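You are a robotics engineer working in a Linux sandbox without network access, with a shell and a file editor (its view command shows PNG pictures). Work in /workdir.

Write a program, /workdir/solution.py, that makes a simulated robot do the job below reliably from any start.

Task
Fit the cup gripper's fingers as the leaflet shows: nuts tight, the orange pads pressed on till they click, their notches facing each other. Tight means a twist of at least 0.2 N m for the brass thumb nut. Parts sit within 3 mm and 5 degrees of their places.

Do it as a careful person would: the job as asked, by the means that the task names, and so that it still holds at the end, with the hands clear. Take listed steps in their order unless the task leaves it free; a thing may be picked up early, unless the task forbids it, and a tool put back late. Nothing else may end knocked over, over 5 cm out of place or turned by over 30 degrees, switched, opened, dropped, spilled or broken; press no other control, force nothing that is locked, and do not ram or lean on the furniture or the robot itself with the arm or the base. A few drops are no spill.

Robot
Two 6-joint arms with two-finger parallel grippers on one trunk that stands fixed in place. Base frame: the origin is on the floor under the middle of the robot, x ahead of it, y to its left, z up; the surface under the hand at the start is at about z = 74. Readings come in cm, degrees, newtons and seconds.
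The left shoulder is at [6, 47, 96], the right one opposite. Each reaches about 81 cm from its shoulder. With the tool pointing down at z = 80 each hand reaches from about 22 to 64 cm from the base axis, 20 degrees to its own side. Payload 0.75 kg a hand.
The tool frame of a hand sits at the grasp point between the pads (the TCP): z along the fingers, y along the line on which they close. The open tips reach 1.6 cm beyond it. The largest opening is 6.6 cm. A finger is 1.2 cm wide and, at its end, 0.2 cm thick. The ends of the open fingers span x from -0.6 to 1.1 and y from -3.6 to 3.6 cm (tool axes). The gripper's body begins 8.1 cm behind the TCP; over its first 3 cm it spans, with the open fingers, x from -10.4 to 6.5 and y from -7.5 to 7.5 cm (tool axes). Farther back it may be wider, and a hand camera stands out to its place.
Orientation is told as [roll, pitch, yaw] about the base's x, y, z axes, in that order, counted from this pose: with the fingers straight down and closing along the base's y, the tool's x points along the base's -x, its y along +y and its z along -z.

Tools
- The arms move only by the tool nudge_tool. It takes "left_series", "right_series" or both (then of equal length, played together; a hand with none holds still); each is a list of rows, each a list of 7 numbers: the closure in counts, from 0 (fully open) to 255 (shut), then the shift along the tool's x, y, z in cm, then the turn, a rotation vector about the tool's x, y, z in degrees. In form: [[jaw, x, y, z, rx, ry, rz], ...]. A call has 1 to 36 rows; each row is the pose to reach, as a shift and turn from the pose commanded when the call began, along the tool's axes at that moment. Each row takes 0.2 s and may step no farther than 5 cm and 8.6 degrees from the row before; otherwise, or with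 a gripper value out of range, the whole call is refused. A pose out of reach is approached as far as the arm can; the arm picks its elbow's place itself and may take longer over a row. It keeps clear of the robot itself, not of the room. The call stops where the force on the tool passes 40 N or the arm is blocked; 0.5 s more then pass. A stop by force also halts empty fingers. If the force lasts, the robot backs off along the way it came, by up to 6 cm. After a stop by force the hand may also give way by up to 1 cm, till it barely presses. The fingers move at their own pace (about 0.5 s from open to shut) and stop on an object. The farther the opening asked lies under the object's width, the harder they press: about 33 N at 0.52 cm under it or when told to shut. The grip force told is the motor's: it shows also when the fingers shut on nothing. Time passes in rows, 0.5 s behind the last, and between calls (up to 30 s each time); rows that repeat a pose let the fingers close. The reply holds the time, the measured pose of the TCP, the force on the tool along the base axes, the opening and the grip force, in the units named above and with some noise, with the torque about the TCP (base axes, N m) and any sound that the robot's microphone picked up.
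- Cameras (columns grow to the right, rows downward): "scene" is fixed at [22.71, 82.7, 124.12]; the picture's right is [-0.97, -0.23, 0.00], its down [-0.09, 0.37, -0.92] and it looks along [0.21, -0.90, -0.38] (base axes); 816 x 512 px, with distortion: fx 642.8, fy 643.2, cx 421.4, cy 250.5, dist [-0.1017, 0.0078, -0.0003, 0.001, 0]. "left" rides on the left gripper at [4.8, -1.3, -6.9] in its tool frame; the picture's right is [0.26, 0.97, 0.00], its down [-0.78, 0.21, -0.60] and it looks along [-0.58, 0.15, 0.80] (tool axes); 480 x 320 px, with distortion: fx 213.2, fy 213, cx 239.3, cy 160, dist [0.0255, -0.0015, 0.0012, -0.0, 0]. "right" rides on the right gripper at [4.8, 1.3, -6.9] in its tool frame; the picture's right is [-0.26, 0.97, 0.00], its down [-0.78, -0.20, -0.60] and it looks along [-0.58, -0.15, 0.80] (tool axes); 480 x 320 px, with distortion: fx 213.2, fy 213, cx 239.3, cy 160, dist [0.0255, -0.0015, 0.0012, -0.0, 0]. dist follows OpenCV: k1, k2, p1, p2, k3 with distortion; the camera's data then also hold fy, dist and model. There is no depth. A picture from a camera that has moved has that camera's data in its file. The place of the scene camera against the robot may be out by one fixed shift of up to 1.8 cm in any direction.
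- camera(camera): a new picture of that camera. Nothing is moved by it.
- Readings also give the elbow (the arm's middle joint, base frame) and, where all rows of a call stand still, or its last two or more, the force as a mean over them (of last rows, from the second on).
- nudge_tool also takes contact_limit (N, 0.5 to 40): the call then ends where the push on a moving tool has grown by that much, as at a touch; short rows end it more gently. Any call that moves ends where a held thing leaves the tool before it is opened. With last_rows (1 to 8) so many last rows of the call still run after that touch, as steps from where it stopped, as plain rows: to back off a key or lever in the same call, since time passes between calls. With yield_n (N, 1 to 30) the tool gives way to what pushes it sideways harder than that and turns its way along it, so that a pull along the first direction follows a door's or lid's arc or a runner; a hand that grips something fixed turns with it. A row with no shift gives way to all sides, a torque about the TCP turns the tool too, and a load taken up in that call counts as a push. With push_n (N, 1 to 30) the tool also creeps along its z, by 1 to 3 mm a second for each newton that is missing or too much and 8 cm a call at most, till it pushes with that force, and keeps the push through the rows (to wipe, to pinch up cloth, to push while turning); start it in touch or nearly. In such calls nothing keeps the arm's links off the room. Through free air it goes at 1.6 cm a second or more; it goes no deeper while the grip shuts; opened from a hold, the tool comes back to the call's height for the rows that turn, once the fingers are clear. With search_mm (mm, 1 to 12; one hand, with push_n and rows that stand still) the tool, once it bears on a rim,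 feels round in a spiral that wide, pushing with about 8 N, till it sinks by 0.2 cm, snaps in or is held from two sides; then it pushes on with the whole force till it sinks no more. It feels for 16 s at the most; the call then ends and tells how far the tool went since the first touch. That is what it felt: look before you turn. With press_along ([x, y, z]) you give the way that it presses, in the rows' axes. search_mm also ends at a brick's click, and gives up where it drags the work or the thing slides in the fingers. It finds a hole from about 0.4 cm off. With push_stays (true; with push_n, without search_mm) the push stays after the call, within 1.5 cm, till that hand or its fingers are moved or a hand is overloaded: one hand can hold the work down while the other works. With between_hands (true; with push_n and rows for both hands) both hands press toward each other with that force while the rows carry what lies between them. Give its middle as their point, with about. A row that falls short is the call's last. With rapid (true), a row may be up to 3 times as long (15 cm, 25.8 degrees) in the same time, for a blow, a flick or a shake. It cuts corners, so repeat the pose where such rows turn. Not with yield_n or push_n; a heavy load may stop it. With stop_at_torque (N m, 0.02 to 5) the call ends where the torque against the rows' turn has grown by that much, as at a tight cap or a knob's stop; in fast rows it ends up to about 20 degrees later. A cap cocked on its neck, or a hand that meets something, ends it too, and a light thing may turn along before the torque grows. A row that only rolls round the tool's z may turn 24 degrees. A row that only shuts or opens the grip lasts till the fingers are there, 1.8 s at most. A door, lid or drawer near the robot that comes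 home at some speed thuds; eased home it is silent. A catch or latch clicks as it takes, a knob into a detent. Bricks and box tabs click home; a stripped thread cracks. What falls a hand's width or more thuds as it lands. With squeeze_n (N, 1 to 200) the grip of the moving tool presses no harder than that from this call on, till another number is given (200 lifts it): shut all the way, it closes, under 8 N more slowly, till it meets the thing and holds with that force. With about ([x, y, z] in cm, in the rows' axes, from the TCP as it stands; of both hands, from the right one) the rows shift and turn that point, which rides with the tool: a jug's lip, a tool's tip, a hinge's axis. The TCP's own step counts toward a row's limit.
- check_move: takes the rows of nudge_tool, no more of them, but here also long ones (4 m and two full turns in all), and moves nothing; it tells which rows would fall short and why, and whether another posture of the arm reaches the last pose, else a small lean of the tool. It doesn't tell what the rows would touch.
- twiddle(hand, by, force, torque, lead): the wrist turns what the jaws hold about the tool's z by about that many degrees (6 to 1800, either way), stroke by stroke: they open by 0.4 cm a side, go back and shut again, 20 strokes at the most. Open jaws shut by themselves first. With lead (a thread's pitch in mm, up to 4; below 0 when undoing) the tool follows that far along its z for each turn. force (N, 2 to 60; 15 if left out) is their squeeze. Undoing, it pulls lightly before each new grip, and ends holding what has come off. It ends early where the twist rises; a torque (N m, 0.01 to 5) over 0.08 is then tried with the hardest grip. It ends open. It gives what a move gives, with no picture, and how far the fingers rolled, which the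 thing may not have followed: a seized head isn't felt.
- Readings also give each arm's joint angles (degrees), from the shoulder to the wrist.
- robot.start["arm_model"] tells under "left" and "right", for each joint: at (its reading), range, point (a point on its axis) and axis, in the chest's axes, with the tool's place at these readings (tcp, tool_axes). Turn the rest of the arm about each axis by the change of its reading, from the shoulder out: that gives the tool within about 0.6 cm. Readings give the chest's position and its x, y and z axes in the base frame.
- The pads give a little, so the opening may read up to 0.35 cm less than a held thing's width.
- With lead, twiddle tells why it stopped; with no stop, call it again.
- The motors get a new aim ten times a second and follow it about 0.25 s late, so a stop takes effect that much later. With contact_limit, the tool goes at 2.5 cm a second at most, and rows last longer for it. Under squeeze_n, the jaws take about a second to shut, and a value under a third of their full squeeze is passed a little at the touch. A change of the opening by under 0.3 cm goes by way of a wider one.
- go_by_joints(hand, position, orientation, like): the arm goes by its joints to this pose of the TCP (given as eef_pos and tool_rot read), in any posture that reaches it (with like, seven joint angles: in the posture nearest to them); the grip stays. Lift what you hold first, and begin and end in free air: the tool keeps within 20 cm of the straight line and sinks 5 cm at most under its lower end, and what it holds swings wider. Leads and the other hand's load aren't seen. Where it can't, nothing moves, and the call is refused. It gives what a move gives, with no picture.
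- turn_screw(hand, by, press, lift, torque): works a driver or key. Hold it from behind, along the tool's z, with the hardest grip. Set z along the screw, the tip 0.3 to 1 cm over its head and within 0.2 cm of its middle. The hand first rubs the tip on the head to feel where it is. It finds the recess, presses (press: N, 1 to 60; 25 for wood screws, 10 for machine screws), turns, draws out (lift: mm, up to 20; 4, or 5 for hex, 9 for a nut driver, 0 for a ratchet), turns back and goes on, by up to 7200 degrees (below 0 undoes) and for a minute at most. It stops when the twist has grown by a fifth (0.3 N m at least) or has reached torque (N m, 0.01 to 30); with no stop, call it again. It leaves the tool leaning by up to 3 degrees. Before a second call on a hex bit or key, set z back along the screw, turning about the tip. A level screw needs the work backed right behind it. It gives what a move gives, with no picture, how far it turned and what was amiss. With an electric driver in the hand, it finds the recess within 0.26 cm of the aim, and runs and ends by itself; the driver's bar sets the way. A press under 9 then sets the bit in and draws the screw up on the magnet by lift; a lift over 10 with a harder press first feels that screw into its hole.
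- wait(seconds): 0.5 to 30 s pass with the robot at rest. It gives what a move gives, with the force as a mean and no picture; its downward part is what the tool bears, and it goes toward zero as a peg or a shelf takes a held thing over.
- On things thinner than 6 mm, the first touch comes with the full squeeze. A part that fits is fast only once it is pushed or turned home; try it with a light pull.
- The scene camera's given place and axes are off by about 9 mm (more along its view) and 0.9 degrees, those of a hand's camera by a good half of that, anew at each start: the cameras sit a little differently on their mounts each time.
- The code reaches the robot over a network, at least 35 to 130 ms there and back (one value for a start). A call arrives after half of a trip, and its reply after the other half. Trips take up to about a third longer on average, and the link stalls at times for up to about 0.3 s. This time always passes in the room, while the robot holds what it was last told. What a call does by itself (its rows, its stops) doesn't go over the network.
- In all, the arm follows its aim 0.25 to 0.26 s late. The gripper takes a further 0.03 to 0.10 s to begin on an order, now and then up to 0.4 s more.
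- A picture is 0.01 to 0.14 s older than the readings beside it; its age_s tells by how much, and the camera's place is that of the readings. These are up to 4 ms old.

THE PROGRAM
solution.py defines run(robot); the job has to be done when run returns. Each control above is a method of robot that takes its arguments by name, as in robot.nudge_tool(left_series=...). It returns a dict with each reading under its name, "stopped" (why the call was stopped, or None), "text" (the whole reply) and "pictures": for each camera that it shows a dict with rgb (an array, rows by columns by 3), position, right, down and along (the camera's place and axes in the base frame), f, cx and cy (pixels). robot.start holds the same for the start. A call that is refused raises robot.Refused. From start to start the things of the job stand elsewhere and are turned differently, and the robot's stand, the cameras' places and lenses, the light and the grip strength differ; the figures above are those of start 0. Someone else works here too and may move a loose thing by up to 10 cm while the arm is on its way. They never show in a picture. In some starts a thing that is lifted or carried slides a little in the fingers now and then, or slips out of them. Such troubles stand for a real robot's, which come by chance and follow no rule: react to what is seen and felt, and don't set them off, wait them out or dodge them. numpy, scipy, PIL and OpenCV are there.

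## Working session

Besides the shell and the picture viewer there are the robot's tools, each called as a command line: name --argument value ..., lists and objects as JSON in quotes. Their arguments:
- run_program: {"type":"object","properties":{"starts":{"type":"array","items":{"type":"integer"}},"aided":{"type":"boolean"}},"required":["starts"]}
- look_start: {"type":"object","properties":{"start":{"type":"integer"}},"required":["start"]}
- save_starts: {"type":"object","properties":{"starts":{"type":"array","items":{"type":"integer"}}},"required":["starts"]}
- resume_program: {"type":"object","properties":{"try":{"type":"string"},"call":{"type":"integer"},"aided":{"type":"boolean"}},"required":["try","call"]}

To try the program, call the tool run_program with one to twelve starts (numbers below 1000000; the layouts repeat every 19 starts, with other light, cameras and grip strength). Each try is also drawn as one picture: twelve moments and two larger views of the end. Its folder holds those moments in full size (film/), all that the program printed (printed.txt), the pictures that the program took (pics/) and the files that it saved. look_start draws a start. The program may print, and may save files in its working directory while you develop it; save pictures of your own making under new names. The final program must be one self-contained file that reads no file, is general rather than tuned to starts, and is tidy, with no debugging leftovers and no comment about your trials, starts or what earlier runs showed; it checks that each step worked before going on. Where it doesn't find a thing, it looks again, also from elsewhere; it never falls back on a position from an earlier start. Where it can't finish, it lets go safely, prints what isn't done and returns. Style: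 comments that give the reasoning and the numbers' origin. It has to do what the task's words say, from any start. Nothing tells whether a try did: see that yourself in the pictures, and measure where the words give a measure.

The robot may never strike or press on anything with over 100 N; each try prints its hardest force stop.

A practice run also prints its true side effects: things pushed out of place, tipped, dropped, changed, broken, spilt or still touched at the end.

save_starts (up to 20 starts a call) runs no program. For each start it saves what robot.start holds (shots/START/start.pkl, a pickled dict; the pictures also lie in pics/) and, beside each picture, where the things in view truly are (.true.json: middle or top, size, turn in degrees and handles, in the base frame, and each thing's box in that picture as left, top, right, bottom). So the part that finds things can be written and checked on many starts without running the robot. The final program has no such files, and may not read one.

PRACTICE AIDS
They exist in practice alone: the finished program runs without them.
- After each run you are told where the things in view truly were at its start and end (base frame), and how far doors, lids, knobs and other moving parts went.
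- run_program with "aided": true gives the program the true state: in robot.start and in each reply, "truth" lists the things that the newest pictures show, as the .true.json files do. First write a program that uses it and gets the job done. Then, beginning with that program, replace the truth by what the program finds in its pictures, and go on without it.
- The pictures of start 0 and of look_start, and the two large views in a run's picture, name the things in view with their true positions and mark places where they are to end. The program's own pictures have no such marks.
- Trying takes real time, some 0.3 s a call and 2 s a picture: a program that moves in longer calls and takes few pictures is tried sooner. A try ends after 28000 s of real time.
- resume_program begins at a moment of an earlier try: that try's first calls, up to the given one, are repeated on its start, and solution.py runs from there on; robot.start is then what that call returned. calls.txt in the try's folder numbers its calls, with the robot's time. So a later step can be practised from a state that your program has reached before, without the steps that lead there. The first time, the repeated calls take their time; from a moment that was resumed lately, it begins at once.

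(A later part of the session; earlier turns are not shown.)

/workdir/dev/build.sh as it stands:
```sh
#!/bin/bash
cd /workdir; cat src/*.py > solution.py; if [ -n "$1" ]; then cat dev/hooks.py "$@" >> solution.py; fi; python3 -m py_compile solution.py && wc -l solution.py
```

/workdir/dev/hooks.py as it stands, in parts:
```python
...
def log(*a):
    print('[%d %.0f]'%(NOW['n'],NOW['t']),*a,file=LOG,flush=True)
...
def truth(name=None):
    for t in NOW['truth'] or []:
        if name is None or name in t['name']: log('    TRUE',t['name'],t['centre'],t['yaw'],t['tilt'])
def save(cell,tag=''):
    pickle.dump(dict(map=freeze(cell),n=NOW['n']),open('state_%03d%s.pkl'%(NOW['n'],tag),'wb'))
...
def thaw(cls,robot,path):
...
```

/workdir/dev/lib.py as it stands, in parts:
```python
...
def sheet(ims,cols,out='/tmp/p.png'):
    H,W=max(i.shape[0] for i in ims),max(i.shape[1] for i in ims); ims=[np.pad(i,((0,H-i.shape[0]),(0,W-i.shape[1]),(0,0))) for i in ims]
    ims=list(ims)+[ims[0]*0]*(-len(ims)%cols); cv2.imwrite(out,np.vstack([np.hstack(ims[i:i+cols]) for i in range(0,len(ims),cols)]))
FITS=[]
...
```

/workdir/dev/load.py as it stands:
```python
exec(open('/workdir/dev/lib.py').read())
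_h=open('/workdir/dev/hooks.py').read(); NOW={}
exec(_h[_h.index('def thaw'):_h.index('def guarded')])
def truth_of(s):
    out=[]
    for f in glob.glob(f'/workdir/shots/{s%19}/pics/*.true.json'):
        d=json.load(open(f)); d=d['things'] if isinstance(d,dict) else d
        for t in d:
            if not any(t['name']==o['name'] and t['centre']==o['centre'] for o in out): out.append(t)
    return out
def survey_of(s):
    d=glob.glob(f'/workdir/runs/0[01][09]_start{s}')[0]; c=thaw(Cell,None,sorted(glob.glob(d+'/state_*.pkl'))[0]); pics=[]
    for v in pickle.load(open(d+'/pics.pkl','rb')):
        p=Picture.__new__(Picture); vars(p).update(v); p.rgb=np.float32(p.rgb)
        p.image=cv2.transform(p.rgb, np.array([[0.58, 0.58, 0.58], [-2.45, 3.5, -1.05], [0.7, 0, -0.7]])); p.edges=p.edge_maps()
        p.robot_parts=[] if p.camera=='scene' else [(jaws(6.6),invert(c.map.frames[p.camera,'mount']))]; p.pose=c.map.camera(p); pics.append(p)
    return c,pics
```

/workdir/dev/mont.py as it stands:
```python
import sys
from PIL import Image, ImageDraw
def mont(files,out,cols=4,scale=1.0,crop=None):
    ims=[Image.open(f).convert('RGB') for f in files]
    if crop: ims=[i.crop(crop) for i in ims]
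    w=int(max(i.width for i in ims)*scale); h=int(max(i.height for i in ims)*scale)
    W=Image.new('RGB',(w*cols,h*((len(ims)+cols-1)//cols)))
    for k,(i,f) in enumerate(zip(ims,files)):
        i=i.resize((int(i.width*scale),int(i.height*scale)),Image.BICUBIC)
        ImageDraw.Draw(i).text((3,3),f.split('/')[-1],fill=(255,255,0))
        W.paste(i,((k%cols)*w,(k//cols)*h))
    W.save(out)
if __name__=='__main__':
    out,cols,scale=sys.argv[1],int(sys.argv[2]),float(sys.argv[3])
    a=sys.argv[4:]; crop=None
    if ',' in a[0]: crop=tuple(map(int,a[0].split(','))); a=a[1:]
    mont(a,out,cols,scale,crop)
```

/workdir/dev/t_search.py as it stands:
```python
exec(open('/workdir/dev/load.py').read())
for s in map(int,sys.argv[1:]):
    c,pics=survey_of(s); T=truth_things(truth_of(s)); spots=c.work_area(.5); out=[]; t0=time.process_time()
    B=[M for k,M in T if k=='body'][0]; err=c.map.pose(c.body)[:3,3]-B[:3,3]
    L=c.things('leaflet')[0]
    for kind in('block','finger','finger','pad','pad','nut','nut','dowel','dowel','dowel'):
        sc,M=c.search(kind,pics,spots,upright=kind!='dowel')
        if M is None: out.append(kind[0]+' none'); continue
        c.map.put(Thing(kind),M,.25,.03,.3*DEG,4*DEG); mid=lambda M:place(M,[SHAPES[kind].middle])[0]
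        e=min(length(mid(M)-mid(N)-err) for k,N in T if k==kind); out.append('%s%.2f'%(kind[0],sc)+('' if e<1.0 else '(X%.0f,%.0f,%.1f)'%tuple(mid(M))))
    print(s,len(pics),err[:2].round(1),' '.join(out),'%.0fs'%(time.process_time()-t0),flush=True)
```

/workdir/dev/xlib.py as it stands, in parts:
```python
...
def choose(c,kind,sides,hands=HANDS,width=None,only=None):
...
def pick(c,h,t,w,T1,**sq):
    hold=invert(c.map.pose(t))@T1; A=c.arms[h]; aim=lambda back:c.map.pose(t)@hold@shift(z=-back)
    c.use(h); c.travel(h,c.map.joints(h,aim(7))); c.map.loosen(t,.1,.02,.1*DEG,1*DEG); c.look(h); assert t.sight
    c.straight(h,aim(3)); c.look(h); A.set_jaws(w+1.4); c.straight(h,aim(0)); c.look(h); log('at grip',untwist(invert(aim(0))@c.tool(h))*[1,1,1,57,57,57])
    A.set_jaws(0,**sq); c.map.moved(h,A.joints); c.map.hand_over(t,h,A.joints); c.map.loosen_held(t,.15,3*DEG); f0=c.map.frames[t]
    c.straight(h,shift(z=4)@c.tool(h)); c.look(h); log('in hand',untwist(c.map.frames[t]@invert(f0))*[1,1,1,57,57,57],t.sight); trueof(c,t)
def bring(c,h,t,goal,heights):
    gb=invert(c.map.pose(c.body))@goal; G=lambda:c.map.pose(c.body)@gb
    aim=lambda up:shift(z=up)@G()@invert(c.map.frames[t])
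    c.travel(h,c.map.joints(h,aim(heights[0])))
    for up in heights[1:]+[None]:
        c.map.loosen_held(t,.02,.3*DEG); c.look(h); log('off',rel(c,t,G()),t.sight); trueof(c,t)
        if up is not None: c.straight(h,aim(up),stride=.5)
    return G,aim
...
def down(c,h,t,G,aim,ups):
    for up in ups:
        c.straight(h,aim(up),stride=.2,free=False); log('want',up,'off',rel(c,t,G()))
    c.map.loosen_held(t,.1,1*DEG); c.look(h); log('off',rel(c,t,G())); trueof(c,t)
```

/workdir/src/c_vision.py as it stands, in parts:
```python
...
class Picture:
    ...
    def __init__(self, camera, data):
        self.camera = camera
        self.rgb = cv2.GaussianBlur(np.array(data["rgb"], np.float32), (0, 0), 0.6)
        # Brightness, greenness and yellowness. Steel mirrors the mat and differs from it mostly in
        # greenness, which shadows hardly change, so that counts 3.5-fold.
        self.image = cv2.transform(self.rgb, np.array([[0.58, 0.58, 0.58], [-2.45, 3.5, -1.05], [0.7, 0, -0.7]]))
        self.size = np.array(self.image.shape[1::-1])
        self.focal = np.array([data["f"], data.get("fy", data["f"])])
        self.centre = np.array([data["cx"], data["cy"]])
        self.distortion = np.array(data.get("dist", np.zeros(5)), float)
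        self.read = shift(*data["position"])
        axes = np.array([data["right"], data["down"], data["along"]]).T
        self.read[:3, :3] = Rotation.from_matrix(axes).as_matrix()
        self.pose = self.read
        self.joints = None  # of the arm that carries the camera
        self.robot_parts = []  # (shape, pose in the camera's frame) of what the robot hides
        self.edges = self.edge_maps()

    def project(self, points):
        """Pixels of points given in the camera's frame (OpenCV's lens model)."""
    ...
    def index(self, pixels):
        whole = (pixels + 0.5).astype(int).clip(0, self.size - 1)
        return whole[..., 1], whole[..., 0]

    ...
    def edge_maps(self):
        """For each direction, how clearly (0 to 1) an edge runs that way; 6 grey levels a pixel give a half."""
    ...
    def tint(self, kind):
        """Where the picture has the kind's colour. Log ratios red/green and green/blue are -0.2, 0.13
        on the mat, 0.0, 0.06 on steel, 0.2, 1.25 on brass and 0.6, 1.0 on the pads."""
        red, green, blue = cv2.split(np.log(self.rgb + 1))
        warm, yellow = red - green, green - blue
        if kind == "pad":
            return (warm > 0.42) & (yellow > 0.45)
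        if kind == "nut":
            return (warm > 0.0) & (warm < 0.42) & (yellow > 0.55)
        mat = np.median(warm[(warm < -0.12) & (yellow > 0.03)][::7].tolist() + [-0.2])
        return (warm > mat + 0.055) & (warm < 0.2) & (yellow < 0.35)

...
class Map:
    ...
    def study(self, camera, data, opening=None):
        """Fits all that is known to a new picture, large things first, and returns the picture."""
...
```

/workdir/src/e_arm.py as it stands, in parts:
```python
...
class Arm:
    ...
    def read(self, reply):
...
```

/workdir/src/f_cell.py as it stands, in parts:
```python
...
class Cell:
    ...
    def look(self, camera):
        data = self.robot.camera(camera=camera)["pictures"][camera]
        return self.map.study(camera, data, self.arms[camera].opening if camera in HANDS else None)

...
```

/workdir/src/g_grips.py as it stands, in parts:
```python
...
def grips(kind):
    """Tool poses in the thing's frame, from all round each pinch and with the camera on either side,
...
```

run_program --starts '[13,17]' --aided true

```text
start 13: the program ran to its end; ended at 204 s after 112 calls; force stops 0; side effects: none; picture: runs/012_start13/film.png
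truly, at the start (base frame, cm): steel dowel middle [54.0, 15.4, 76.2], turned 136.0 degrees; gripper finger middle [40.6, -33.0, 78.0], turned 147.0 degrees; steel dowel middle [26.0, 7.0, 76.2], turned -50.0 degrees; gripper finger middle [34.8, 9.3, 78.0], turned -156.0 degrees; brass thumb nut middle [34.5, -20.9, 74.8], turned -19.0 degrees; finger pad middle [35.6, -13.1, 75.5], turned -124.0 degrees; brass thumb nut middle [24.4, 11.8, 74.8], turned 88.0 degrees; finger pad middle [30.6, 25.3, 75.5], turned 7.0 degrees; dowel block middle [41.8, 19.5, 75.1], turned -90.0 degrees; leaflet middle [67.7, -12.7, 87.3], turned -95.0 degrees
truly, at the end (base frame, cm): steel dowel middle [45.3, 4.2, 84.6], turned 136.0 degrees; gripper finger middle [45.4, -9.7, 88.0], turned -90.0 degrees; steel dowel middle [45.3, -8.2, 84.6], turned -80.0 degrees; gripper finger middle [34.8, 9.3, 78.0], turned -156.0 degrees; brass thumb nut middle [34.5, -20.9, 74.8], turned -19.0 degrees; finger pad middle [35.6, -13.1, 75.5], turned -124.0 degrees; brass thumb nut middle [24.4, 11.8, 74.8], turned 88.0 degrees; finger pad middle [30.6, 25.3, 75.5], turned 7.0 degrees; leaflet middle [67.7, -12.7, 87.3], turned -95.0 degrees; dowel block middle [41.8, 19.5, 75.1], turned -90.0 degrees; red coupler middle [44.4, 51.5, 74.9], turned 0.0 degrees

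start 17: the program ran to its end; ended at 84 s after 30 calls; force stops 0; side effects: none; picture: runs/012_start17/film.png
truly, at the start (base frame, cm): steel dowel middle [38.7, 6.1, 76.2], turned 154.0 degrees; gripper finger middle [28.5, -11.7, 78.0], turned 114.0 degrees; steel dowel middle [44.4, 28.2, 76.2], turned 72.0 degrees; gripper finger middle [26.9, 15.1, 78.0], turned -169.0 degrees; brass thumb nut middle [33.1, -1.3, 74.8], turned 179.0 degrees; finger pad middle [45.5, -26.3, 75.5], turned -66.0 degrees; brass thumb nut middle [25.8, -24.1, 74.8], turned -124.0 degrees; finger pad middle [58.7, 21.6, 75.5], turned -173.0 degrees; dowel block middle [41.8, 14.5, 75.1], turned -90.0 degrees; leaflet middle [70.1, -12.1, 87.3], turned -85.0 degrees
truly, at the end (base frame, cm): steel dowel middle [38.7, 6.1, 76.2], turned 154.0 degrees; gripper finger middle [28.5, -11.7, 78.0], turned 114.0 degrees; steel dowel middle [44.4, 28.2, 76.2], turned 72.0 degrees; gripper finger middle [26.9, 15.1, 78.0], turned -169.0 degrees; brass thumb nut middle [33.1, -1.3, 74.8], turned 179.0 degrees; finger pad middle [45.5, -26.3, 75.5], turned -66.0 degrees; brass thumb nut middle [25.8, -24.1, 74.8], turned -124.0 degrees; finger pad middle [58.7, 21.6, 75.5], turned -173.0 degrees; dowel block middle [41.8, 14.5, 75.1], turned -90.0 degrees; leaflet middle [70.1, -12.1, 87.3], turned -85.0 degrees
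 ~~~~^^^^^^^^^^^^
  File "solution.py", line 1309, in pick
    c.use(h); c.travel(h,c.map.joints(h,aim(7))); c.map.loosen(t,.1,.02,.1*DEG,1*DEG); c.look(h); assert t.sight
                                                                                                         ^^^^^^^
AssertionError
```

```bash
cd /workdir && sed -n '/plan /,$p' runs/012_start13/log.txt | grep -E "plan|off|est|after|SAVED|in hand|at grip|free" | cut -c1-200; echo; sed -n '/plan finger/,$p' runs/012_start13/log.txt | grep -E "nudge|pic" | cut -c1-170; sed -n '/  body /,$p' runs/012_start17/log.txt | cut -c1-220 | head -15; python3 dev/mont.py /tmp/p.png 3 0.6 $(ls runs/012_start13/fit_*.jpg | tail -10) $(ls runs/012_start17/fit_*.jpg | tail -1)
```

```text
[32 67] plan dowel right 1 cost 0.326982888195939 lean 7.500000000000598 cam up -0.13052619222005113 hold [[0.  0.  3.6]]
[39 107] at grip [-0.2  -0.21  0.16 -0.16 -0.03  0.31]
[42 110] in hand [-0.01 -0.1  -0.16  0.84 -3.04 -0.12] True
[42 110]     est dowel [26.66  6.33 80.23] true [26.2, 6.8, 80.1] -50.0 1
[44 113] off [ 0.59 -0.19  5.71  0.65 -0.74 -0.26] True
[44 113]     est dowel [46.42 -8.82 90.3 ] true [45.9, -8.4, 90.2] -80.0 3
[46 116] off [-0.18 -0.22  2.08 -0.27 -0.12 -0.09] True
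[46 116]     est dowel [45.68 -8.81 86.68] true [45.2, -8.4, 86.6] -80.0 4
[48 117] off [-0.16 -0.06  1.68 -0.26  0.25  0.29] True
[48 117]     est dowel [45.71 -8.65 86.28] true [45.2, -8.2, 86.2] -80.0 4
[50 118] off [ 0.19  0.03  2.12 -0.11 -0.25 -0.1 ] True
[50 118]     est dowel [46.03 -8.57 86.72] true [45.5, -8.2, 86.6] -80.0 3
[50 118] SAVED
[51 120] want 1.0 off [ 0.03  0.05  0.97  0.24 -0.03 -0.03]
[52 122] want 0.1 off [-0.02  0.08  0.17 -0.09 -0.12  0.2 ]
[53 122] off [ 0.03  0.03  0.15 -0.16 -0.17  0.13]
[53 122]     est dowel [45.87 -8.58 84.75] true [45.4, -8.2, 84.6] -80.0 3
[57 127] after [ 0.01  0.02  0.1  -0.22  0.64  0.06] True
[57 127]     est dowel [45.88 -8.58 84.7 ] true [45.3, -8.2, 84.6] -80.0 0
[57 127] SAVED
[57 127] plan dowel left -1 cost 0.41440972929175895 lean 15.000000000000906 cam up -0.25881904510251996 hold [[0.  0.  3.6]]
[65 145] at grip [ 0.01 -0.03 -0.02  0.05  0.24 -0.2 ]
[68 148] in hand [ 0.    0.01  0.    0.04 -0.02  0.01] False
[68 148]     est dowel [54.5  14.99 80.11] true [53.9, 15.2, 80.1] 137.0 0
[70 152] off [ 0.03 -0.48  5.01 -1.36 -0.73  0.19] True
[70 152]     est dowel [45.91  3.41 89.6 ] true [45.3, 3.8, 89.7] 137.0 1
[72 154] off [-0.05  0.16  2.31 -0.29 -1.08 -0.47] True
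[72 154]     est dowel [45.82  4.01 86.91] true [45.2, 4.4, 87.0] 136.0 1
[74 156] off [-0.04  0.01  1.91 -0.01  0.09  0.3 ] True
[74 156]     est dowel [45.88  3.85 86.51] true [45.2, 4.2, 86.6] 137.0 2
[76 157] off [ 0.03 -0.07  1.9  -0.1  -0.14  0.28] True
[76 157]     est dowel [45.94  3.79 86.5 ] true [45.3, 4.1, 86.5] 137.0 2
[76 157] SAVED
[77 159] want 1.0 off [ 0.06  0.03  1.01  0.24 -0.1  -0.35]
[78 160] want 0.1 off [ 0.05  0.03  0.06  0.23  0.04 -0.22]
[79 160] off [ 0.05 -0.06  0.09  0.13 -0.19 -0.25]
[79 160]     est dowel [45.96  3.79 84.69] true [45.3, 4.1, 84.7] 136.0 2
[83 165] after [-0.04 -0.07 -0.08 -0.34  0.4   0.24] True
[83 165]     est dowel [45.89  3.8  84.52] true [45.3, 4.2, 84.6] 136.0 0
[83 165] SAVED
[83 165] plan finger right 1 cost 0.4892554016315647 lean 15.000000000001519 cam up 0.2588190451025192 hold [[-4.17  0.    5.3 ]]
[91 178] at grip [0.01 0.02 0.01 0.04 0.1  0.19]
[94 182] in hand [-0.04  0.03 -0.05 -0.07 -0.13 -0.26] True
[94 182]     est finger [ 40.96 -33.46  81.74] true [40.4, -33.1, 81.8] 147.0 0
[96 187] off [ 0.34  0.32  6.59  0.27 -0.63  0.37] True
[96 187]     est finger [46.22 -9.84 94.54] true [45.6, -9.4, 94.6] -90.0 1
[98 189] off [ 0.2  -0.13  4.1  -0.23  0.04 -0.23] True
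[98 189]     est finger [ 46.13 -10.26  92.05] true [45.5, -9.9, 92.1] -91.0 0
[100 190] off [ 0.06 -0.17  3.35 -0.18  0.23 -0.38] True
[100 190]     est finger [ 46.01 -10.29  91.3 ] true [45.4, -9.9, 91.3] -91.0 0
[102 192] off [ 0.21 -0.15  3.85 -0.36 -0.    0.03] True
[102 192]     est finger [ 46.14 -10.27  91.8 ] true [45.5, -9.9, 91.8] -90.0 0
[102 192] SAVED
[103 194] want 3.0 off [-0.16  0.04  2.81  0.11  0.37 -0.3 ]
[104 195] want 2.4 off [-0.05 -0.03  2.28 -0.26  0.21 -0.08]
[105 196] want 1.5 off [-0.06 -0.07  1.43 -0.26 -0.03  0.01]
[106 198] want 0.7 off [-0.15 -0.07  0.41  0.27  0.33 -0.3 ]
[107 199] want 0 off [-0.08  0.05  0.05  0.08  0.03 -0.02]
[108 199] off [ 0.06  0.04  0.05  0.05  0.01 -0.11]
[108 199]     est finger [ 45.98 -10.1   88.  ] true [45.4, -9.7, 88.0] -90.0 0
[112 204] after [ 0.07  0.12  0.2   0.76  0.47 -0.05] True
[112 204]     est finger [ 46.03 -10.08  88.15] true [45.4, -9.7, 88.0] -90.0 0
[112 204] SAVED

[84 170]    nudge l 16  [37.02, 47.16, 115.15] F [3.3, -1.6, 2.7] M [0.02, -0.07, 0.03] w 6.56 0.1
[85 173]    nudge r 11  [45.33, -32.93, 86.75] F [-5.3, -3.3, -0.4] M [0.03, -0.09, -0.06] w 6.56 0.1
[86 173]   pic right bo:24/0.97/0.9/1.4 le:39/1.00/5.3/0.0 fi:181/0.80/1.8/1.5 nu:28/0.79/0.8/1.6
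[87 176]    nudge r 5  [44.8, -34.29, 82.91] F [1.2, 1.4, 2.0] M [-0.01, 0.06, -0.09] w 6.56 0.0
[88 176]   pic right bo:9/1.00/0.7/1.3 le:25/1.00/6.0/0.2 fi:276/0.81/0.7/0.6
[89 177]    nudge r 2  [44.75, -34.34, 82.78] F [1.9, 1.3, 1.7] M [-0.03, 0.05, -0.05] w 2.77 0.1
[90 178]    nudge r 3  [44.25, -34.99, 80.13] F [0.8, 0.4, 1.9] M [0.02, 0.09, 0.03] w 2.77 0.1
[91 178]   pic right le:9/1.00/6.3/0.1 fi:304/0.77/0.8/1.0
[92 180]    nudge r 2  [44.19, -35.02, 80.03] F [0.5, 1.2, 4.6] M [0.02, -0.01, 0.06] w 1.35 33.2
[93 182]    nudge r 5  [43.96, -35.08, 83.74] F [-0.9, 0.2, -4.2] M [-0.04, -0.11, -0.01] w 1.35 33.1
[94 182]   pic right le:11/1.00/5.4/0.1 fi:297/0.70/4.1/0.8 nu:38/0.84/0.8/0.9
[95 187]    nudge r 22  [45.17, -6.0, 96.4] F [-1.0, -1.1, -0.4] M [0.0, 0.08, -0.02] w 1.35 33.2
[96 187]   pic right bo:403/0.92/0.7/1.5 bl:60/0.98/0.3/0.4 fi:9/0.78/0.1/0.1 fi:297/0.81/0.5/0.8 pa:11/0.54/0.2/0.9 nu:32/0.85/0.3/0.3 do:20/0.81/1.2/0.5
[97 189]    nudge r 5  [45.17, -6.42, 93.9] F [0.9, 1.2, 0.7] M [-0.03, 0.04, 0.06] w 1.35 32.7
[98 189]   pic right bo:431/0.82/0.4/1.4 bl:54/0.97/0.2/0.3 fi:9/0.88/0.1/0.1 fi:298/0.81/0.5/0.3 nu:33/0.74/0.3/0.6 do:23/0.72/0.6/0.1
[99 190]    nudge r 1  [45.1, -6.46, 93.12] F [-0.4, 0.0, 0.2] M [0.07, 0.02, 0.06] w 1.35 33.4
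[100 190]   pic right bo:445/0.84/0.3/1.4 bl:51/0.97/0.2/0.4 fi:12/1.00/0.1/0.1 fi:298/0.79/0.5/0.1 nu:33/0.78/0.2/0.7 do:23/0.83/0.4/0.2
[101 192]    nudge r 1  [45.15, -6.43, 93.64] F [0.3, 0.1, -4.8] M [0.04, -0.05, -0.05] w 1.35 33.4
[102 192]   pic right bo:442/0.84/0.3/1.2 bl:53/1.00/0.2/1.0 fi:13/0.94/0.1/0.1 fi:298/0.81/0.5/0.1 nu:33/0.72/0.2/0.4 do:21/0.76/0.3/0.2
[103 194]    nudge r 5  [45.01, -6.29, 92.6] F [1.2, 0.7, -0.2] M [0.0, 0.01, -0.02] w 1.35 32.9
[104 195]    nudge r 3  [45.08, -6.33, 92.04] F [0.1, 0.6, 0.7] M [0.05, 0.1, -0.12] w 1.35 32.6
[105 196]    nudge r 4  [45.05, -6.38, 91.18] F [1.2, 2.5, 0.8] M [0.02, 0.11, 0.02] w 1.35 33.2
[106 198]    nudge r 4  [45.02, -6.44, 90.22] F [1.8, 1.0, -0.8] M [-0.03, 0.03, 0.01] w 1.35 33.2
[107 199]    nudge r 3  [45.05, -6.31, 89.83] F [-4.3, -4.1, 1.2] M [-0.09, 0.13, -0.01] w 1.35 33.0
[108 199]   pic right bo:504/0.86/0.6/0.8 bl:42/1.00/0.2/0.9 fi:278/0.76/2.0/0.1 nu:36/0.63/0.3/0.3 do:29/0.81/0.4/0.1 do:23/0.32/0.8/0.1
[109 200]    nudge r 2  [45.16, -6.19, 89.85] F [-0.5, -0.2, 1.3] M [-0.02, 0.02, -0.01] w 2.75 0.1
[110 202]    nudge r 7  [43.72, -6.5, 96.79] F [0.6, -0.6, -2.7] M [0.03, -0.06, -0.04] w 2.75 0.0
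[111 204]    nudge r 2  [43.7, -6.46, 96.93] F [1.2, 0.4, -1.6] M [-0.03, 0.0, -0.09] w 6.6 0.0
[112 204]   pic right bo:381/0.91/0.5/0.7 bl:41/1.00/0.2/0.3 fi:42/0.72/0.1/0.4 fi:169/0.82/1.3/2.7 pa:20/0.86/0.2/0.8 nu:25/0.91/0.2/0.7 do:19/0.77/0.2/0.1 do:14/0.50/0.
[28 50]     body  [44.84 -6.81 80.65] [  0.   0. 180.] 
[28 50]     leaflet  [ 67.61 -11.89  87.57] [0.  0.1 4.6] 
[28 50]     block  [41.33 14.68 75.1 ] [  0.    0.  179.9] 
[28 50]     finger  [26.33 15.2  78.  ] [   0.     0.  -169.2] 
[28 50]     finger  [ 27.98 -11.53  78.  ] [  0.    0.  113.5] 
[28 50]     pad  [58.32 21.84 75.5 ] [   0.     0.  -173.2] 
[28 50]     pad  [ 45.   -26.19  75.5 ] [  0.    0.  -66.5] 
[28 50]     nut  [ 25.36 -23.91  74.8 ] [0. 0. 0.] 
[28 50]     nut  [32.66 -1.17 74.8 ] [0. 0. 0.] 
[28 50]     dowel  [43.91 28.38 76.2 ] [0. 0. 0.] 
[28 50]     dowel  [38.18  6.28 76.2 ] [0. 0. 0.] 
[28 50] plan dowel right 1 cost 1.0339042258367461 lean 15.000000000000485 cam up -0.25881904510252046 hold [[0.  0.  3.6]]
[29 84]    nudge r 21  [36.82, 6.2, 85.97] F [-2.0, -2.9, 1.2] M [-0.08, 0.06, 0.05] w 6.59 0.1
[30 84]   pic right bo:317/0.76/1.6/1.0 le:28/1.00/7.1/0.3 bl:134/0.79/5.4/0.8 pa:41/0.98/2.1/0.4 do:38/0.32/5.3/0.3
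[30 84] Traceback (most recent call last):
```

View /tmp/p.png

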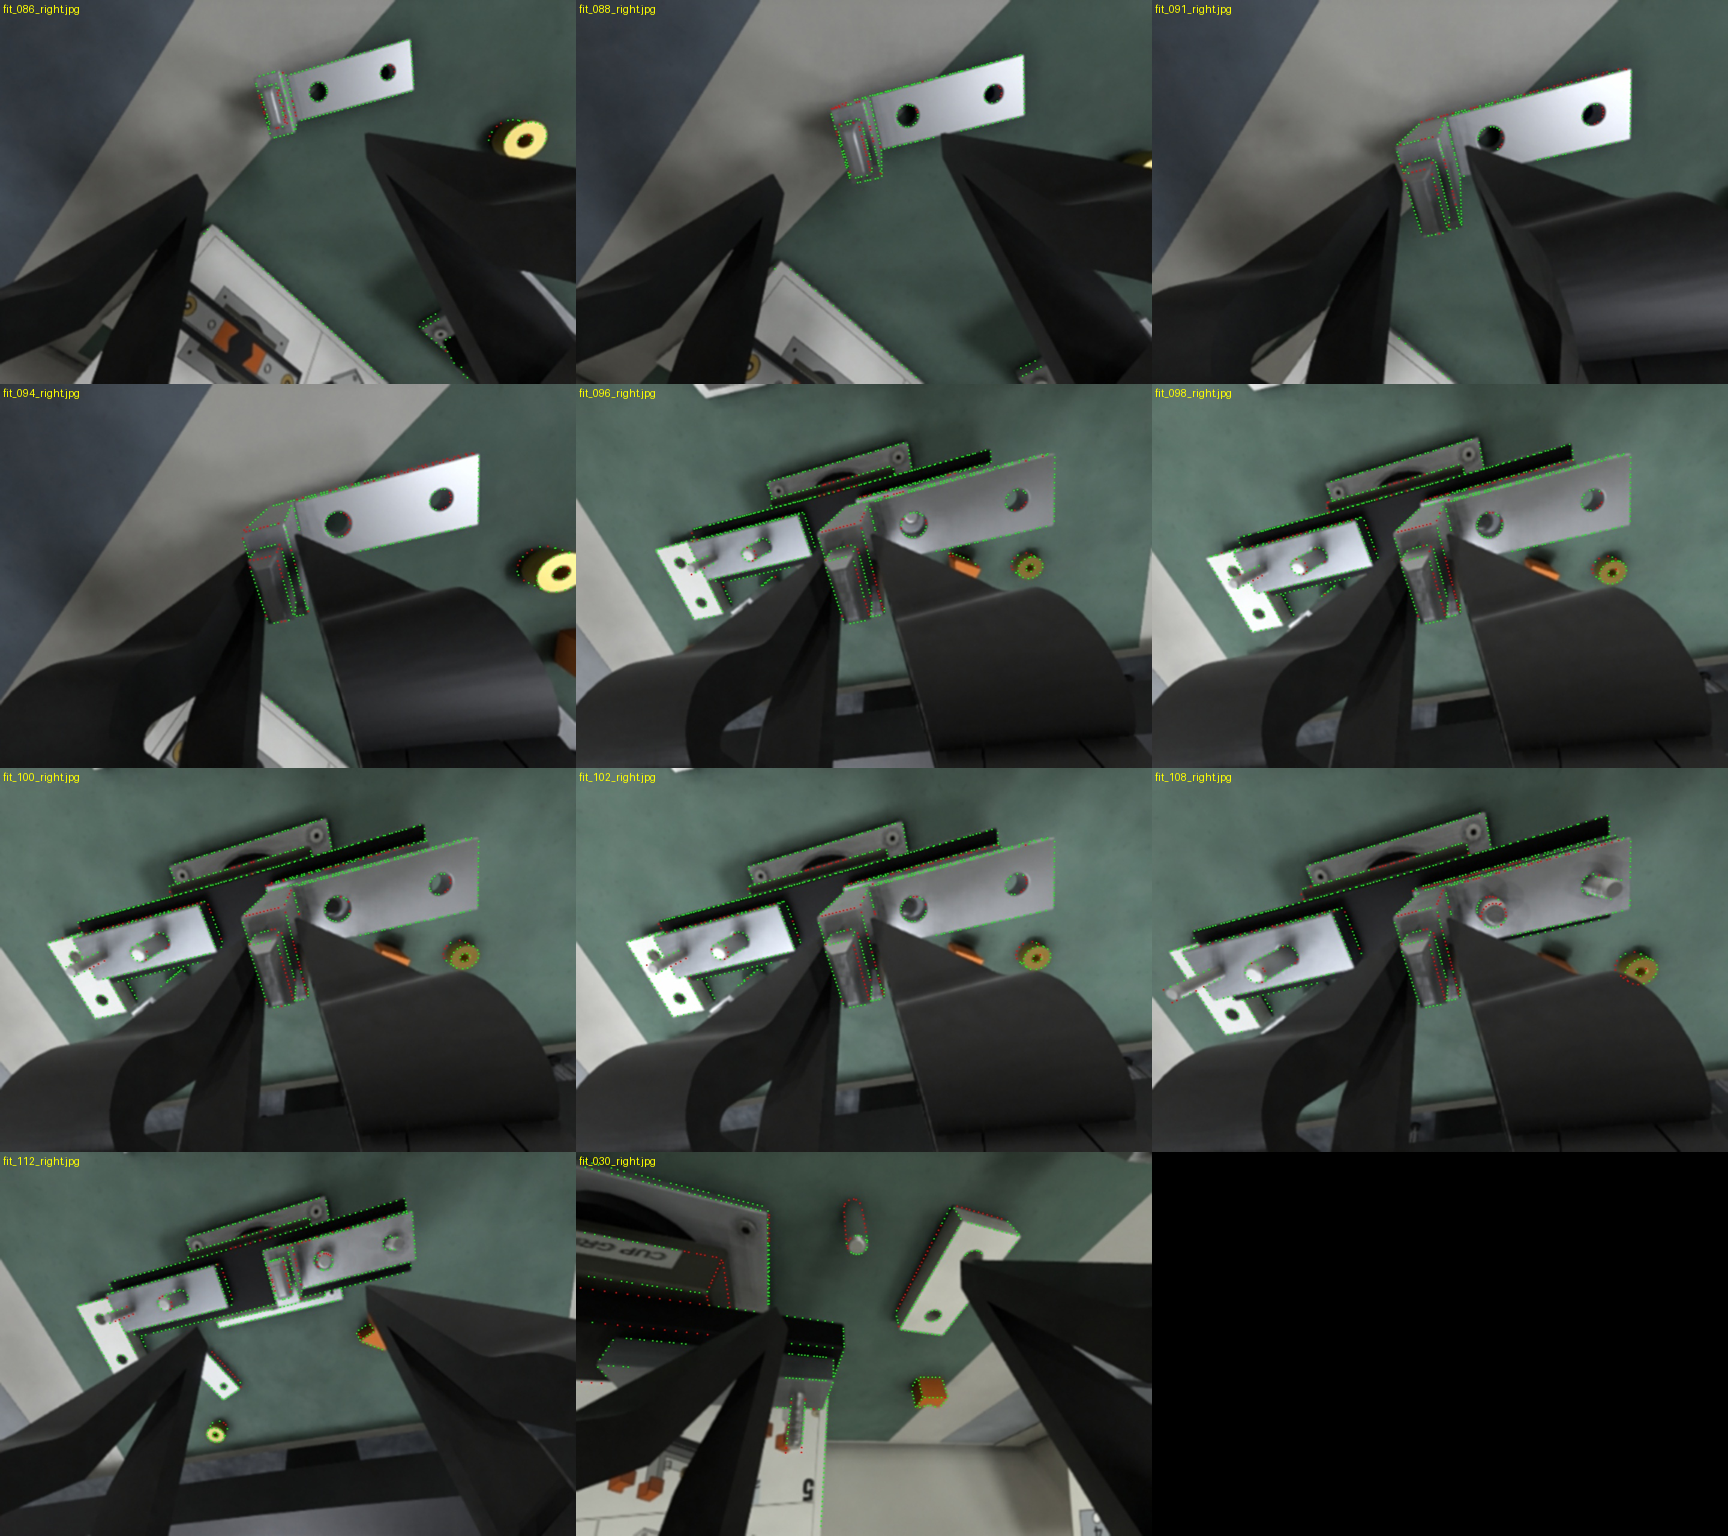

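```bash
cd /workdir && ls runs/012_start17/pics | tail -2; python3 - <<'E'
exec(open('dev/lib.py').read())
ims=[]
import glob
def last(d,k): return sorted(glob.glob(f'runs/{d}/pics/*.png'))[k]
for f,(x,y) in[(last('012_start17',-1),(232,62)),(last('011_start13',-1),(236,75)),(last('011_start6',-10),(242,88)),(last('011_start6',-8),(243,140)),(last('011_start6',-7),(243,140)),(last('011_start6',-5),(243,140)),(last('011_start6',-1),(243,85))]:
    im=cv2.imread(f)[max(0,y-40):y+40,x-30:x+30]; b=cv2.GaussianBlur(np.float32(im[...,::-1]),(0,0),.6)
    g=b@np.array([-2.45,3.5,-1.05]); l=np.log(b+1); w=l[...,0]-l[...,1]
    n=lambda a,k:np.repeat(np.uint8((128+k*(a-np.median(a))).clip(0,255))[...,None],3,2)
    ims.append(cv2.resize(np.vstack([im,n(b.mean(2),6),n(g,3),n(w,700)]),None,fx=3.5,fy=3.5,interpolation=cv2.INTER_NEAREST))
sheet(ims,7)
E
```

```text
038_right.json
038_right.png
```

View /tmp/p.png

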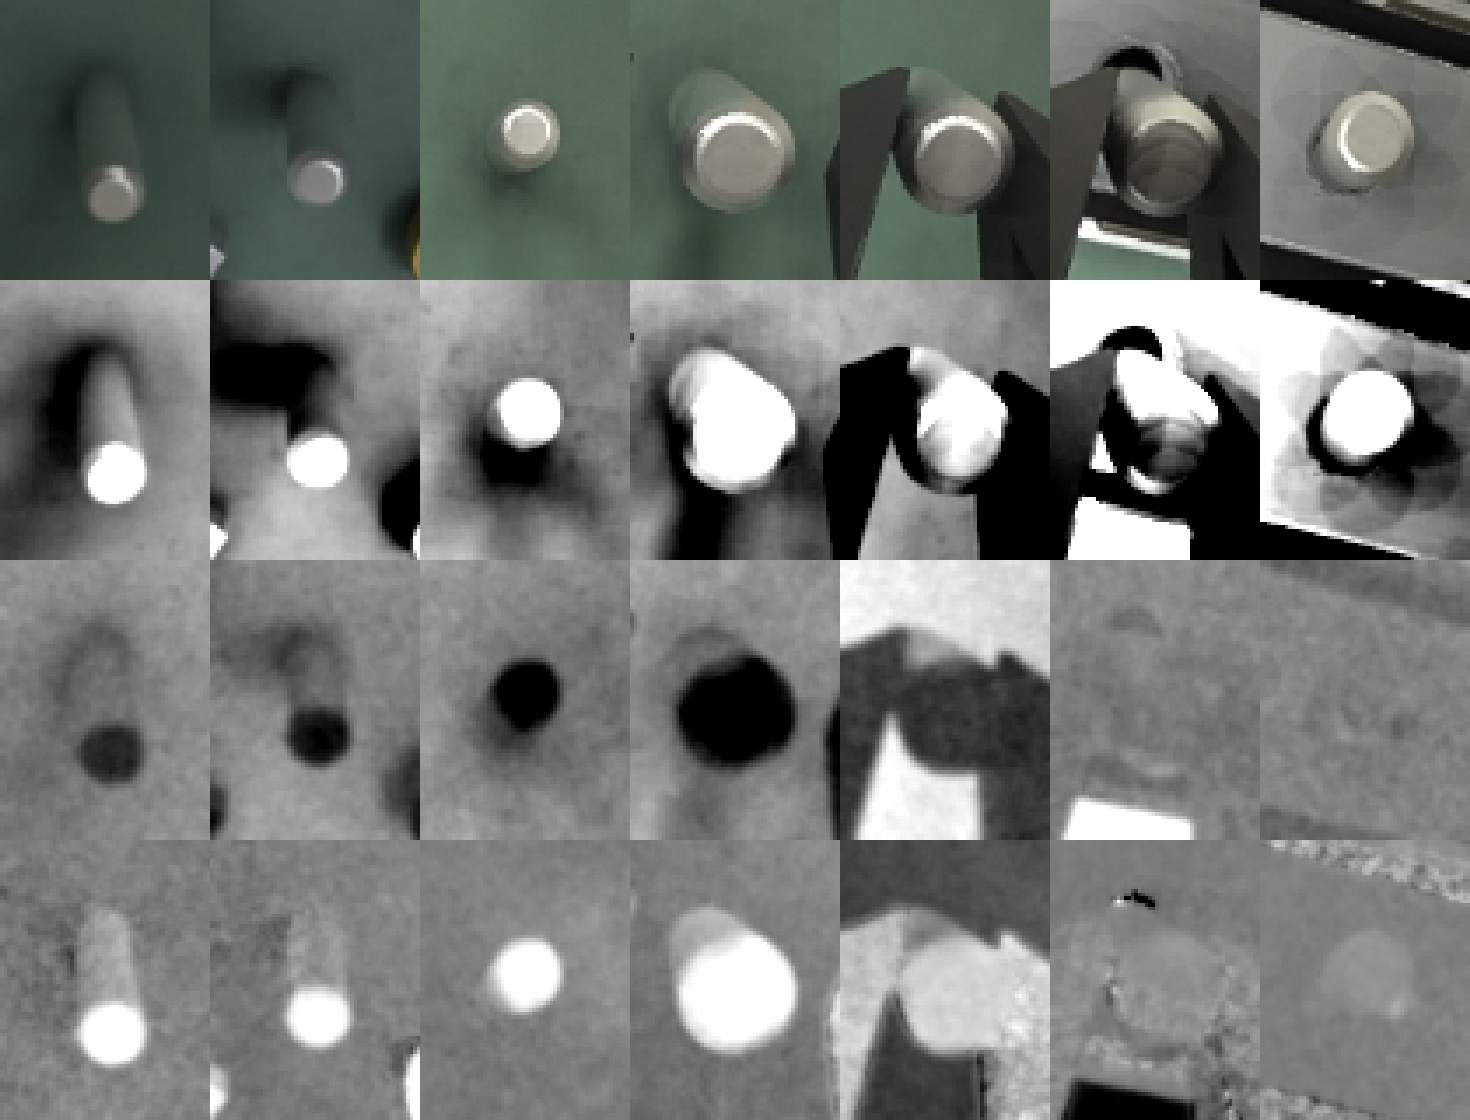

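```bash
cd /workdir && python3 - <<'E'
p='src/c_vision.py'; s=open(p).read()
a=s.index("        # Brightness, greenness"); b=s.index("        self.size = ")
s=s[:a]+'''        self.develop()
'''+s[b:]
s=s.replace('''        self.edges = self.edge_maps()

''','''
    def develop(self):
        """Brightness, warmth and yellowness. Steel mirrors the mat and differs from it mostly in the
        ratio of red to green, which shadows and highlights don't change; so that is raised."""
        red, green, blue = cv2.split(self.rgb + 1)
        self.warm, self.yellow = np.log(red / green), np.log(green / blue)
        self.mat = np.median(self.warm[(self.warm < -0.12) & (self.yellow > 0.03)][::7].tolist() + [-0.2])
        warmth = 260 * (red - np.float32(np.exp(self.mat)) * green) / np.maximum(np.maximum(red, green), 70)
        self.image = cv2.merge([0.58 * (red + green + blue), warmth, 0.7 * (red - blue)])
        self.edges = self.edge_maps()

''')
a=s.index("        red, green, blue = cv2.split(np.log"); b=s.index('        if kind == "pad":')
s=s[:a]+"        warm, yellow = self.warm, self.yellow\n"+s[b:]
s=s.replace('''        mat = np.median(warm[(warm < -0.12) & (yellow > 0.03)][::7].tolist() + [-0.2])
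        return (warm > mat + 0.055)''','''        return (warm > self.mat + 0.045)''')
open(p,'w').write(s)
p='dev/load.py'; s=open(p).read()
a=s.index("        p.image=cv2"); b=s.index("        p.robot_parts")
s=s[:a]+"        p.develop()\n"+s[b:]
open(p,'w').write(s)
E
cat > dev/t_dow.py <<'E'
exec(open('/workdir/dev/load.py').read())
from PIL import Image
def pic(f):
    d=json.load(open(f[:-4]+'.json')); d['rgb']=np.array(Image.open(f).convert('RGB')); return d
for run,n,k,m in[('012_start17',28,-1,None),('011_start13',32,-1,None),('011_start6',29,-10,-7)]:
    c=thaw(Cell,None,f'/workdir/runs/{run}/state_{n:03d}.pkl'); fs=sorted(glob.glob(f'/workdir/runs/{run}/pics/*.png'))[k:m]
    for f,o in zip(fs,(6.6,6.6,2.6)):
        FITS.clear(); c.map.study(f.split('_')[-1][:-4],pic(f),o); print(run,' '.join('%s:%d/%.2f/%.1f/%.1f'%(f.kind[:2],f.count,f.match,f.blur,f.surprise) for f in FITS if f.match))
E
python3 dev/t_dow.py
export OMP_NUM_THREADS=1 OPENBLAS_NUM_THREADS=1; (python3 dev/t_search.py 0 1 2 3 4 5 6 7 > /tmp/a.txt 2>&1 & python3 dev/t_search.py 10 11 13 14 15 16 17 18 > /tmp/b.txt 2>&1; wait); cat /tmp/a.txt /tmp/b.txt
```

```text
012_start17 ja:132/0.98/0.1/0.4 bo:322/0.76/1.6/1.1 le:28/1.00/7.1/0.3 bl:134/0.82/5.4/0.9 pa:41/0.92/2.1/0.5 do:38/0.52/5.1/0.1
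011_start13 ja:123/0.99/0.1/0.1 bo:110/0.89/1.4/1.4 bl:75/0.91/2.9/0.7 fi:108/0.87/4.5/0.4 pa:59/1.00/2.3/0.7 nu:55/0.81/3.6/0.4 do:36/0.47/4.6/0.4
011_start6 ja:139/1.00/0.1/0.1 bo:141/0.68/0.9/0.9 bl:159/0.91/6.9/2.0 fi:123/0.94/4.8/0.8 do:29/0.72/5.4/0.1
011_start6 ja:139/1.00/0.1/0.1 bo:64/1.00/0.6/1.3 bl:168/0.90/0.6/1.9 fi:129/0.97/0.5/1.2 do:34/0.62/0.8/0.6
011_start6 bl:146/0.98/0.8/1.3 fi:38/1.00/0.5/1.1 do:45/0.69/0.7/0.4
0 10 [ 0.1 -0. ] b0.64 f0.54 f0.52 p0.54 p0.52 n0.54 n0.52 d0.30 d0.28 d0.14(X24,3,74.6) 60s
1 10 [1.  0.2] b0.64 f0.47 f0.44 p0.57 p0.54 n0.55 n0.48 d0.19 d0.15(X43,8,75.2) d0.14 59s
2 10 [0.1 0.1] b0.64 f0.47 f0.45 p0.60 p0.58 n0.52 n0.47 d0.33 d0.24 d0.13(X19,-2,74.6) 60s
3 11 [0.2 0.2] b0.66 f0.47 f0.45 p0.59 p0.60 n0.49 n0.48 d0.30 d0.25 d0.14(X24,-21,76.2) 63s
4 10 [0.3 0.4] b0.67 f0.53 f0.49 p0.59 p0.55 n0.54 n0.53 d0.25 d0.22 d0.14(X47,3,75.2) 57s
5 11 [0.6 0.4] b0.57 f0.46 f0.43 p0.56 p0.54 n0.51 n0.47 d0.24 d0.24 d0.11(X51,-13,76.8) 60s
6 10 [-0.3 -0.1] b0.66 f0.52 f0.46 p0.59 p0.59 n0.53 n0.51 d0.23 d0.23 d0.11(X27,-23,76.2) 57s
7 11 [0.  0.3] b0.65 f0.52 f0.45 p0.60 p0.57 n0.55 n0.48 d0.28 d0.17 d0.15(X29,11,74.6) 63s
10 10 [ 0.4 -0. ] b0.69 f0.55 f0.53 p0.61 p0.58 n0.48 n0.43 d0.26 d0.23 d0.16(X46,-3,75.2) 55s
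11 11 [0.4 0.3] b0.68 f0.54 f0.52 p0.58 p0.57 n0.52 n0.50 d0.27 d0.26 d0.12(X46,-17,75.2) 64s
13 11 [ 0.6 -0.4] b0.61 f0.52 f0.50 p0.58 p0.57 n0.51 n0.45 d0.26 d0.19 d0.12(X41,-2,76.8) 62s
14 11 [ 0.9 -0.6] b0.62 f0.49 f0.47 p0.59 p0.50 n0.52 n0.47 d0.28 d0.22 d0.12(X29,-29,76.2) 63s
15 10 [0.3 0.1] b0.62 f0.53 f0.52 p0.54 p0.54 n0.46 n0.46 d0.27 d0.25 d0.12(X55,-1,76.8) 59s
16 11 [-0.1 -0.1] b0.61 f0.50 f0.41 p0.46 p0.43 n0.40 n0.40 d0.21 d0.21 d0.10(X51,-2,75.2) 57s
17 10 [-0.5  0.1] b0.64 f0.54 f0.52 p0.55 p0.55 n0.51 n0.49 d0.31 d0.24 d0.13(X42,-12,75.2) 56s
18 11 [-0.   0.2] b0.66 f0.48 f0.46 p0.58 p0.57 n0.51 n0.46 d0.24 d0.22 d0.11(X28,-23,76.2) 65s
```

```bash
cd /workdir && cat > dev/x2.py <<'E'
@guarded
def run(robot):
    c=thaw(Cell,robot,'/workdir/runs/012_start13/state_112.pkl')
    G_=grips('nut')[0]; only=G_[:,2,2]<-.999
    h,t,sd,w,T1,goal=choose(c,'nut',(1,),only=only); pick(c,h,t,w,T1)
    G,aim=bring(c,h,t,goal,[5.5,3,2.6,2.6]); save(c); log('SAVED')
    down(c,h,t,G,aim,(2.2,1.9,1.6,1.3,1.0)); save(c); log('SAVED')
    A=c.arms[h]
    for k in range(3):
        A.read(robot.twiddle(hand=h,by=360,force=15,lead=1.25)); c.look(h); truth('nut')
E
dev/build.sh dev/xlib.py dev/x2.py
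```

```text
1343 solution.py
```

resume_program --try "012_start13" --call 112 --aided true

```text
start 13: the program ran to its end; ended at 395 s after 30 calls; force stops 0; side effects: none; picture: runs/013_start13/film.png
truly, at the start (base frame, cm): steel dowel middle [54.0, 15.4, 76.2], turned 136.0 degrees; gripper finger middle [40.6, -33.0, 78.0], turned 147.0 degrees; steel dowel middle [26.0, 7.0, 76.2], turned -50.0 degrees; gripper finger middle [34.8, 9.3, 78.0], turned -156.0 degrees; brass thumb nut middle [34.5, -20.9, 74.8], turned -19.0 degrees; finger pad middle [35.6, -13.1, 75.5], turned -124.0 degrees; brass thumb nut middle [24.4, 11.8, 74.8], turned 88.0 degrees; finger pad middle [30.6, 25.3, 75.5], turned 7.0 degrees; dowel block middle [41.8, 19.5, 75.1], turned -90.0 degrees; leaflet middle [67.7, -12.7, 87.3], turned -95.0 degrees
truly, at the end (base frame, cm): steel dowel middle [45.3, 4.2, 84.6], turned 136.0 degrees; gripper finger middle [45.4, -9.7, 88.0], turned -90.0 degrees; steel dowel middle [45.3, -8.2, 84.6], turned -80.0 degrees; gripper finger middle [34.8, 9.3, 78.0], turned -156.0 degrees; brass thumb nut middle [45.3, -13.0, 86.7], turned 151.0 degrees; finger pad middle [35.6, -13.1, 75.5], turned -124.0 degrees; brass thumb nut middle [24.4, 11.8, 74.8], turned 88.0 degrees; finger pad middle [30.6, 25.3, 75.5], turned 7.0 degrees; leaflet middle [67.7, -12.7, 87.3], turned -95.0 degrees; dowel block middle [41.8, 19.5, 75.1], turned -90.0 degrees; red coupler middle [44.4, 51.5, 74.9], turned 0.0 degrees
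```

```bash
cd /workdir && cat runs/013_start13/log.txt | grep -v "pic " | cut -c1-420; python3 dev/mont.py /tmp/p.png 3 0.55 $(ls runs/013_start13/fit_*.jpg | tail -9)
```

```text
[112 0] plan nut right 1 cost 0.7368610279611927 lean 8.45192788808014e-06 cam up -1.22464679914734e-16 hold [[0. 0. 1.]]
[113 216]    nudge r 19  [34.82, -21.29, 83.12] F [0.6, 0.7, 2.3] M [-0.04, 0.08, 0.06] w 6.59 0.0
[115 218]    nudge r 5  [34.69, -21.08, 79.03] F [1.2, 0.2, 1.7] M [-0.03, 0.04, 0.02] w 6.59 0.0
[117 220]    nudge r 2  [34.71, -21.11, 78.95] F [1.7, 0.1, 2.2] M [-0.01, 0.09, 0.04] w 4.0 0.0
[118 221]    nudge r 3  [34.7, -21.14, 76.09] F [0.6, 0.3, 1.6] M [-0.06, 0.02, -0.07] w 4.0 0.2
[119 221] at grip [-0.02  0.   -0.07  0.1   0.13 -0.06]
[120 222]    nudge r 2  [34.65, -21.11, 76.05] F [0.5, -0.2, 4.2] M [-0.06, -0.03, -0.03] w 2.57 32.4
[121 224]    nudge r 4  [34.63, -21.1, 79.92] F [-1.6, -0.3, -4.2] M [0.03, 0.01, -0.03] w 2.57 33.6
[122 224] in hand [-0.11  0.02  0.02  0.41 -3.95  0.01] True
[122 224]     est nut [ 35.19 -21.25  78.61] true [34.5, -21.0, 78.7] -19.0 0
[123 228]    nudge r 14  [45.52, -13.07, 92.89] F [-4.2, -2.8, -0.4] M [-0.08, 0.03, 0.03] w 2.57 32.8
[124 228] off [ 0.1   0.21  5.53  0.28 -1.02  0.  ] True
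[124 228]     est nut [ 46.01 -13.15  91.43] true [45.3, -12.9, 91.5] -54.0 4
[125 230]    nudge r 6  [45.4, -13.27, 90.16] F [0.7, 0.3, 1.1] M [-0.03, 0.01, 0.01] w 2.57 32.7
[126 230] off [-0.05 -0.01  2.78  0.05 -0.04  0.37] True
[126 230]     est nut [ 45.88 -13.37  88.68] true [45.1, -13.1, 88.8] -54.0 5
[127 231]    nudge r 1  [45.5, -13.34, 89.8] F [-1.3, -0.9, 0.4] M [0.0, 0.06, 0.11] w 2.57 32.9
[128 231] off [ 0.07 -0.09  2.4  -0.28 -0.41 -0.16] True
[128 231]     est nut [ 45.99 -13.44  88.3 ] true [45.2, -13.2, 88.5] -54.0 5
[129 232]    nudge r 1  [45.48, -13.24, 90.0] F [-3.2, -2.1, 0.0] M [-0.05, 0.02, -0.02] w 2.57 33.0
[130 232] off [ 0.07  0.06  2.6  -0.06 -0.36  0.11] True
[130 232]     est nut [ 45.99 -13.29  88.5 ] true [45.2, -13.0, 88.6] -54.0 5
[130 232] SAVED
[131 234]    nudge r 3  [45.39, -13.27, 89.38] F [0.3, 1.5, 1.2] M [-0.04, 0.02, 0.0] w 2.57 33.1
[131 234] want 2.2 off [-0.09  0.03  1.99 -0.02 -0.04  0.23]
[132 235]    nudge r 1  [45.41, -13.26, 89.34] F [-2.7, -2.7, -0.4] M [0.03, -0.05, 0.05] w 2.57 33.0
[132 235] want 1.9 off [-0.07  0.04  1.95  0.01 -0.07  0.22]
[133 236]    nudge r 2  [45.46, -13.21, 89.07] F [2.5, 3.1, 7.2] M [-0.1, 0.04, 0.02] w 2.57 33.1
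[133 236] want 1.6 off [-0.02  0.09  1.68  0.18 -0.15  0.07]
[134 237]    nudge r 2  [45.54, -13.21, 88.97] F [2.6, 0.9, 2.5] M [0.06, 0.05, 0.04] w 2.54 33.0
[134 237] want 1.3 off [ 0.07  0.09  1.58  0.24 -0.34  0.05]
[135 238]    nudge r 3  [45.58, -13.2, 88.47] F [-1.3, -0.5, 1.8] M [0.03, -0.08, 0.06] w 2.54 33.1
[135 238] want 1.0 off [ 0.11  0.1   1.08  0.28 -0.41 -0.08]
[136 238] off [ 0.14  0.05  1.02  0.43 -0.93 -0.13]
[136 238]     est nut [ 46.05 -13.31  86.92] true [45.3, -13.0, 87.1] -57.0 2
[136 238] SAVED
[137 299]    twidd r 0 {'by': 360, 'force': 15, 'lead': 1.25} [45.4, -13.39, 88.62] F [2.7, 1.9, 1.1] M [-0.02, 0.09, 0.06] w 6.6 0.0 fingers rolled: 153.0 strokes: 5
[138 299]     TRUE brass thumb nut [45.3, -13.0, 86.7] 150.0 0
[138 299]     TRUE brass thumb nut [24.4, 11.8, 74.8] 88.0 0
[139 325]    twidd r 0 {'by': 360, 'force': 15, 'lead': 1.25} [45.3, -13.47, 88.46] F [2.2, 2.1, 3.5] M [-0.15, -0.02, 0.0] w 2.6 12.8 fingers rolled: 3.0 strokes: 3 stopped: the arm has no room for the strokes
[140 325]     TRUE brass thumb nut [45.3, -13.0, 86.7] 150.0 0
[140 325]     TRUE brass thumb nut [24.4, 11.8, 74.8] 88.0 0
[141 395]    twidd r 0 {'by': 360, 'force': 15, 'lead': 1.25} [45.0, -13.63, 87.45] F [-2.8, -2.7, -0.1] M [0.03, -0.05, 0.02] w 6.56 0.1 fingers rolled: 3.0 strokes: 3
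[142 395]     TRUE brass thumb nut [45.3, -13.0, 86.7] 151.0 0
[142 395]     TRUE brass thumb nut [24.4, 11.8, 74.8] 88.0 0
[142 395] real 213 s cpu 12 s
```

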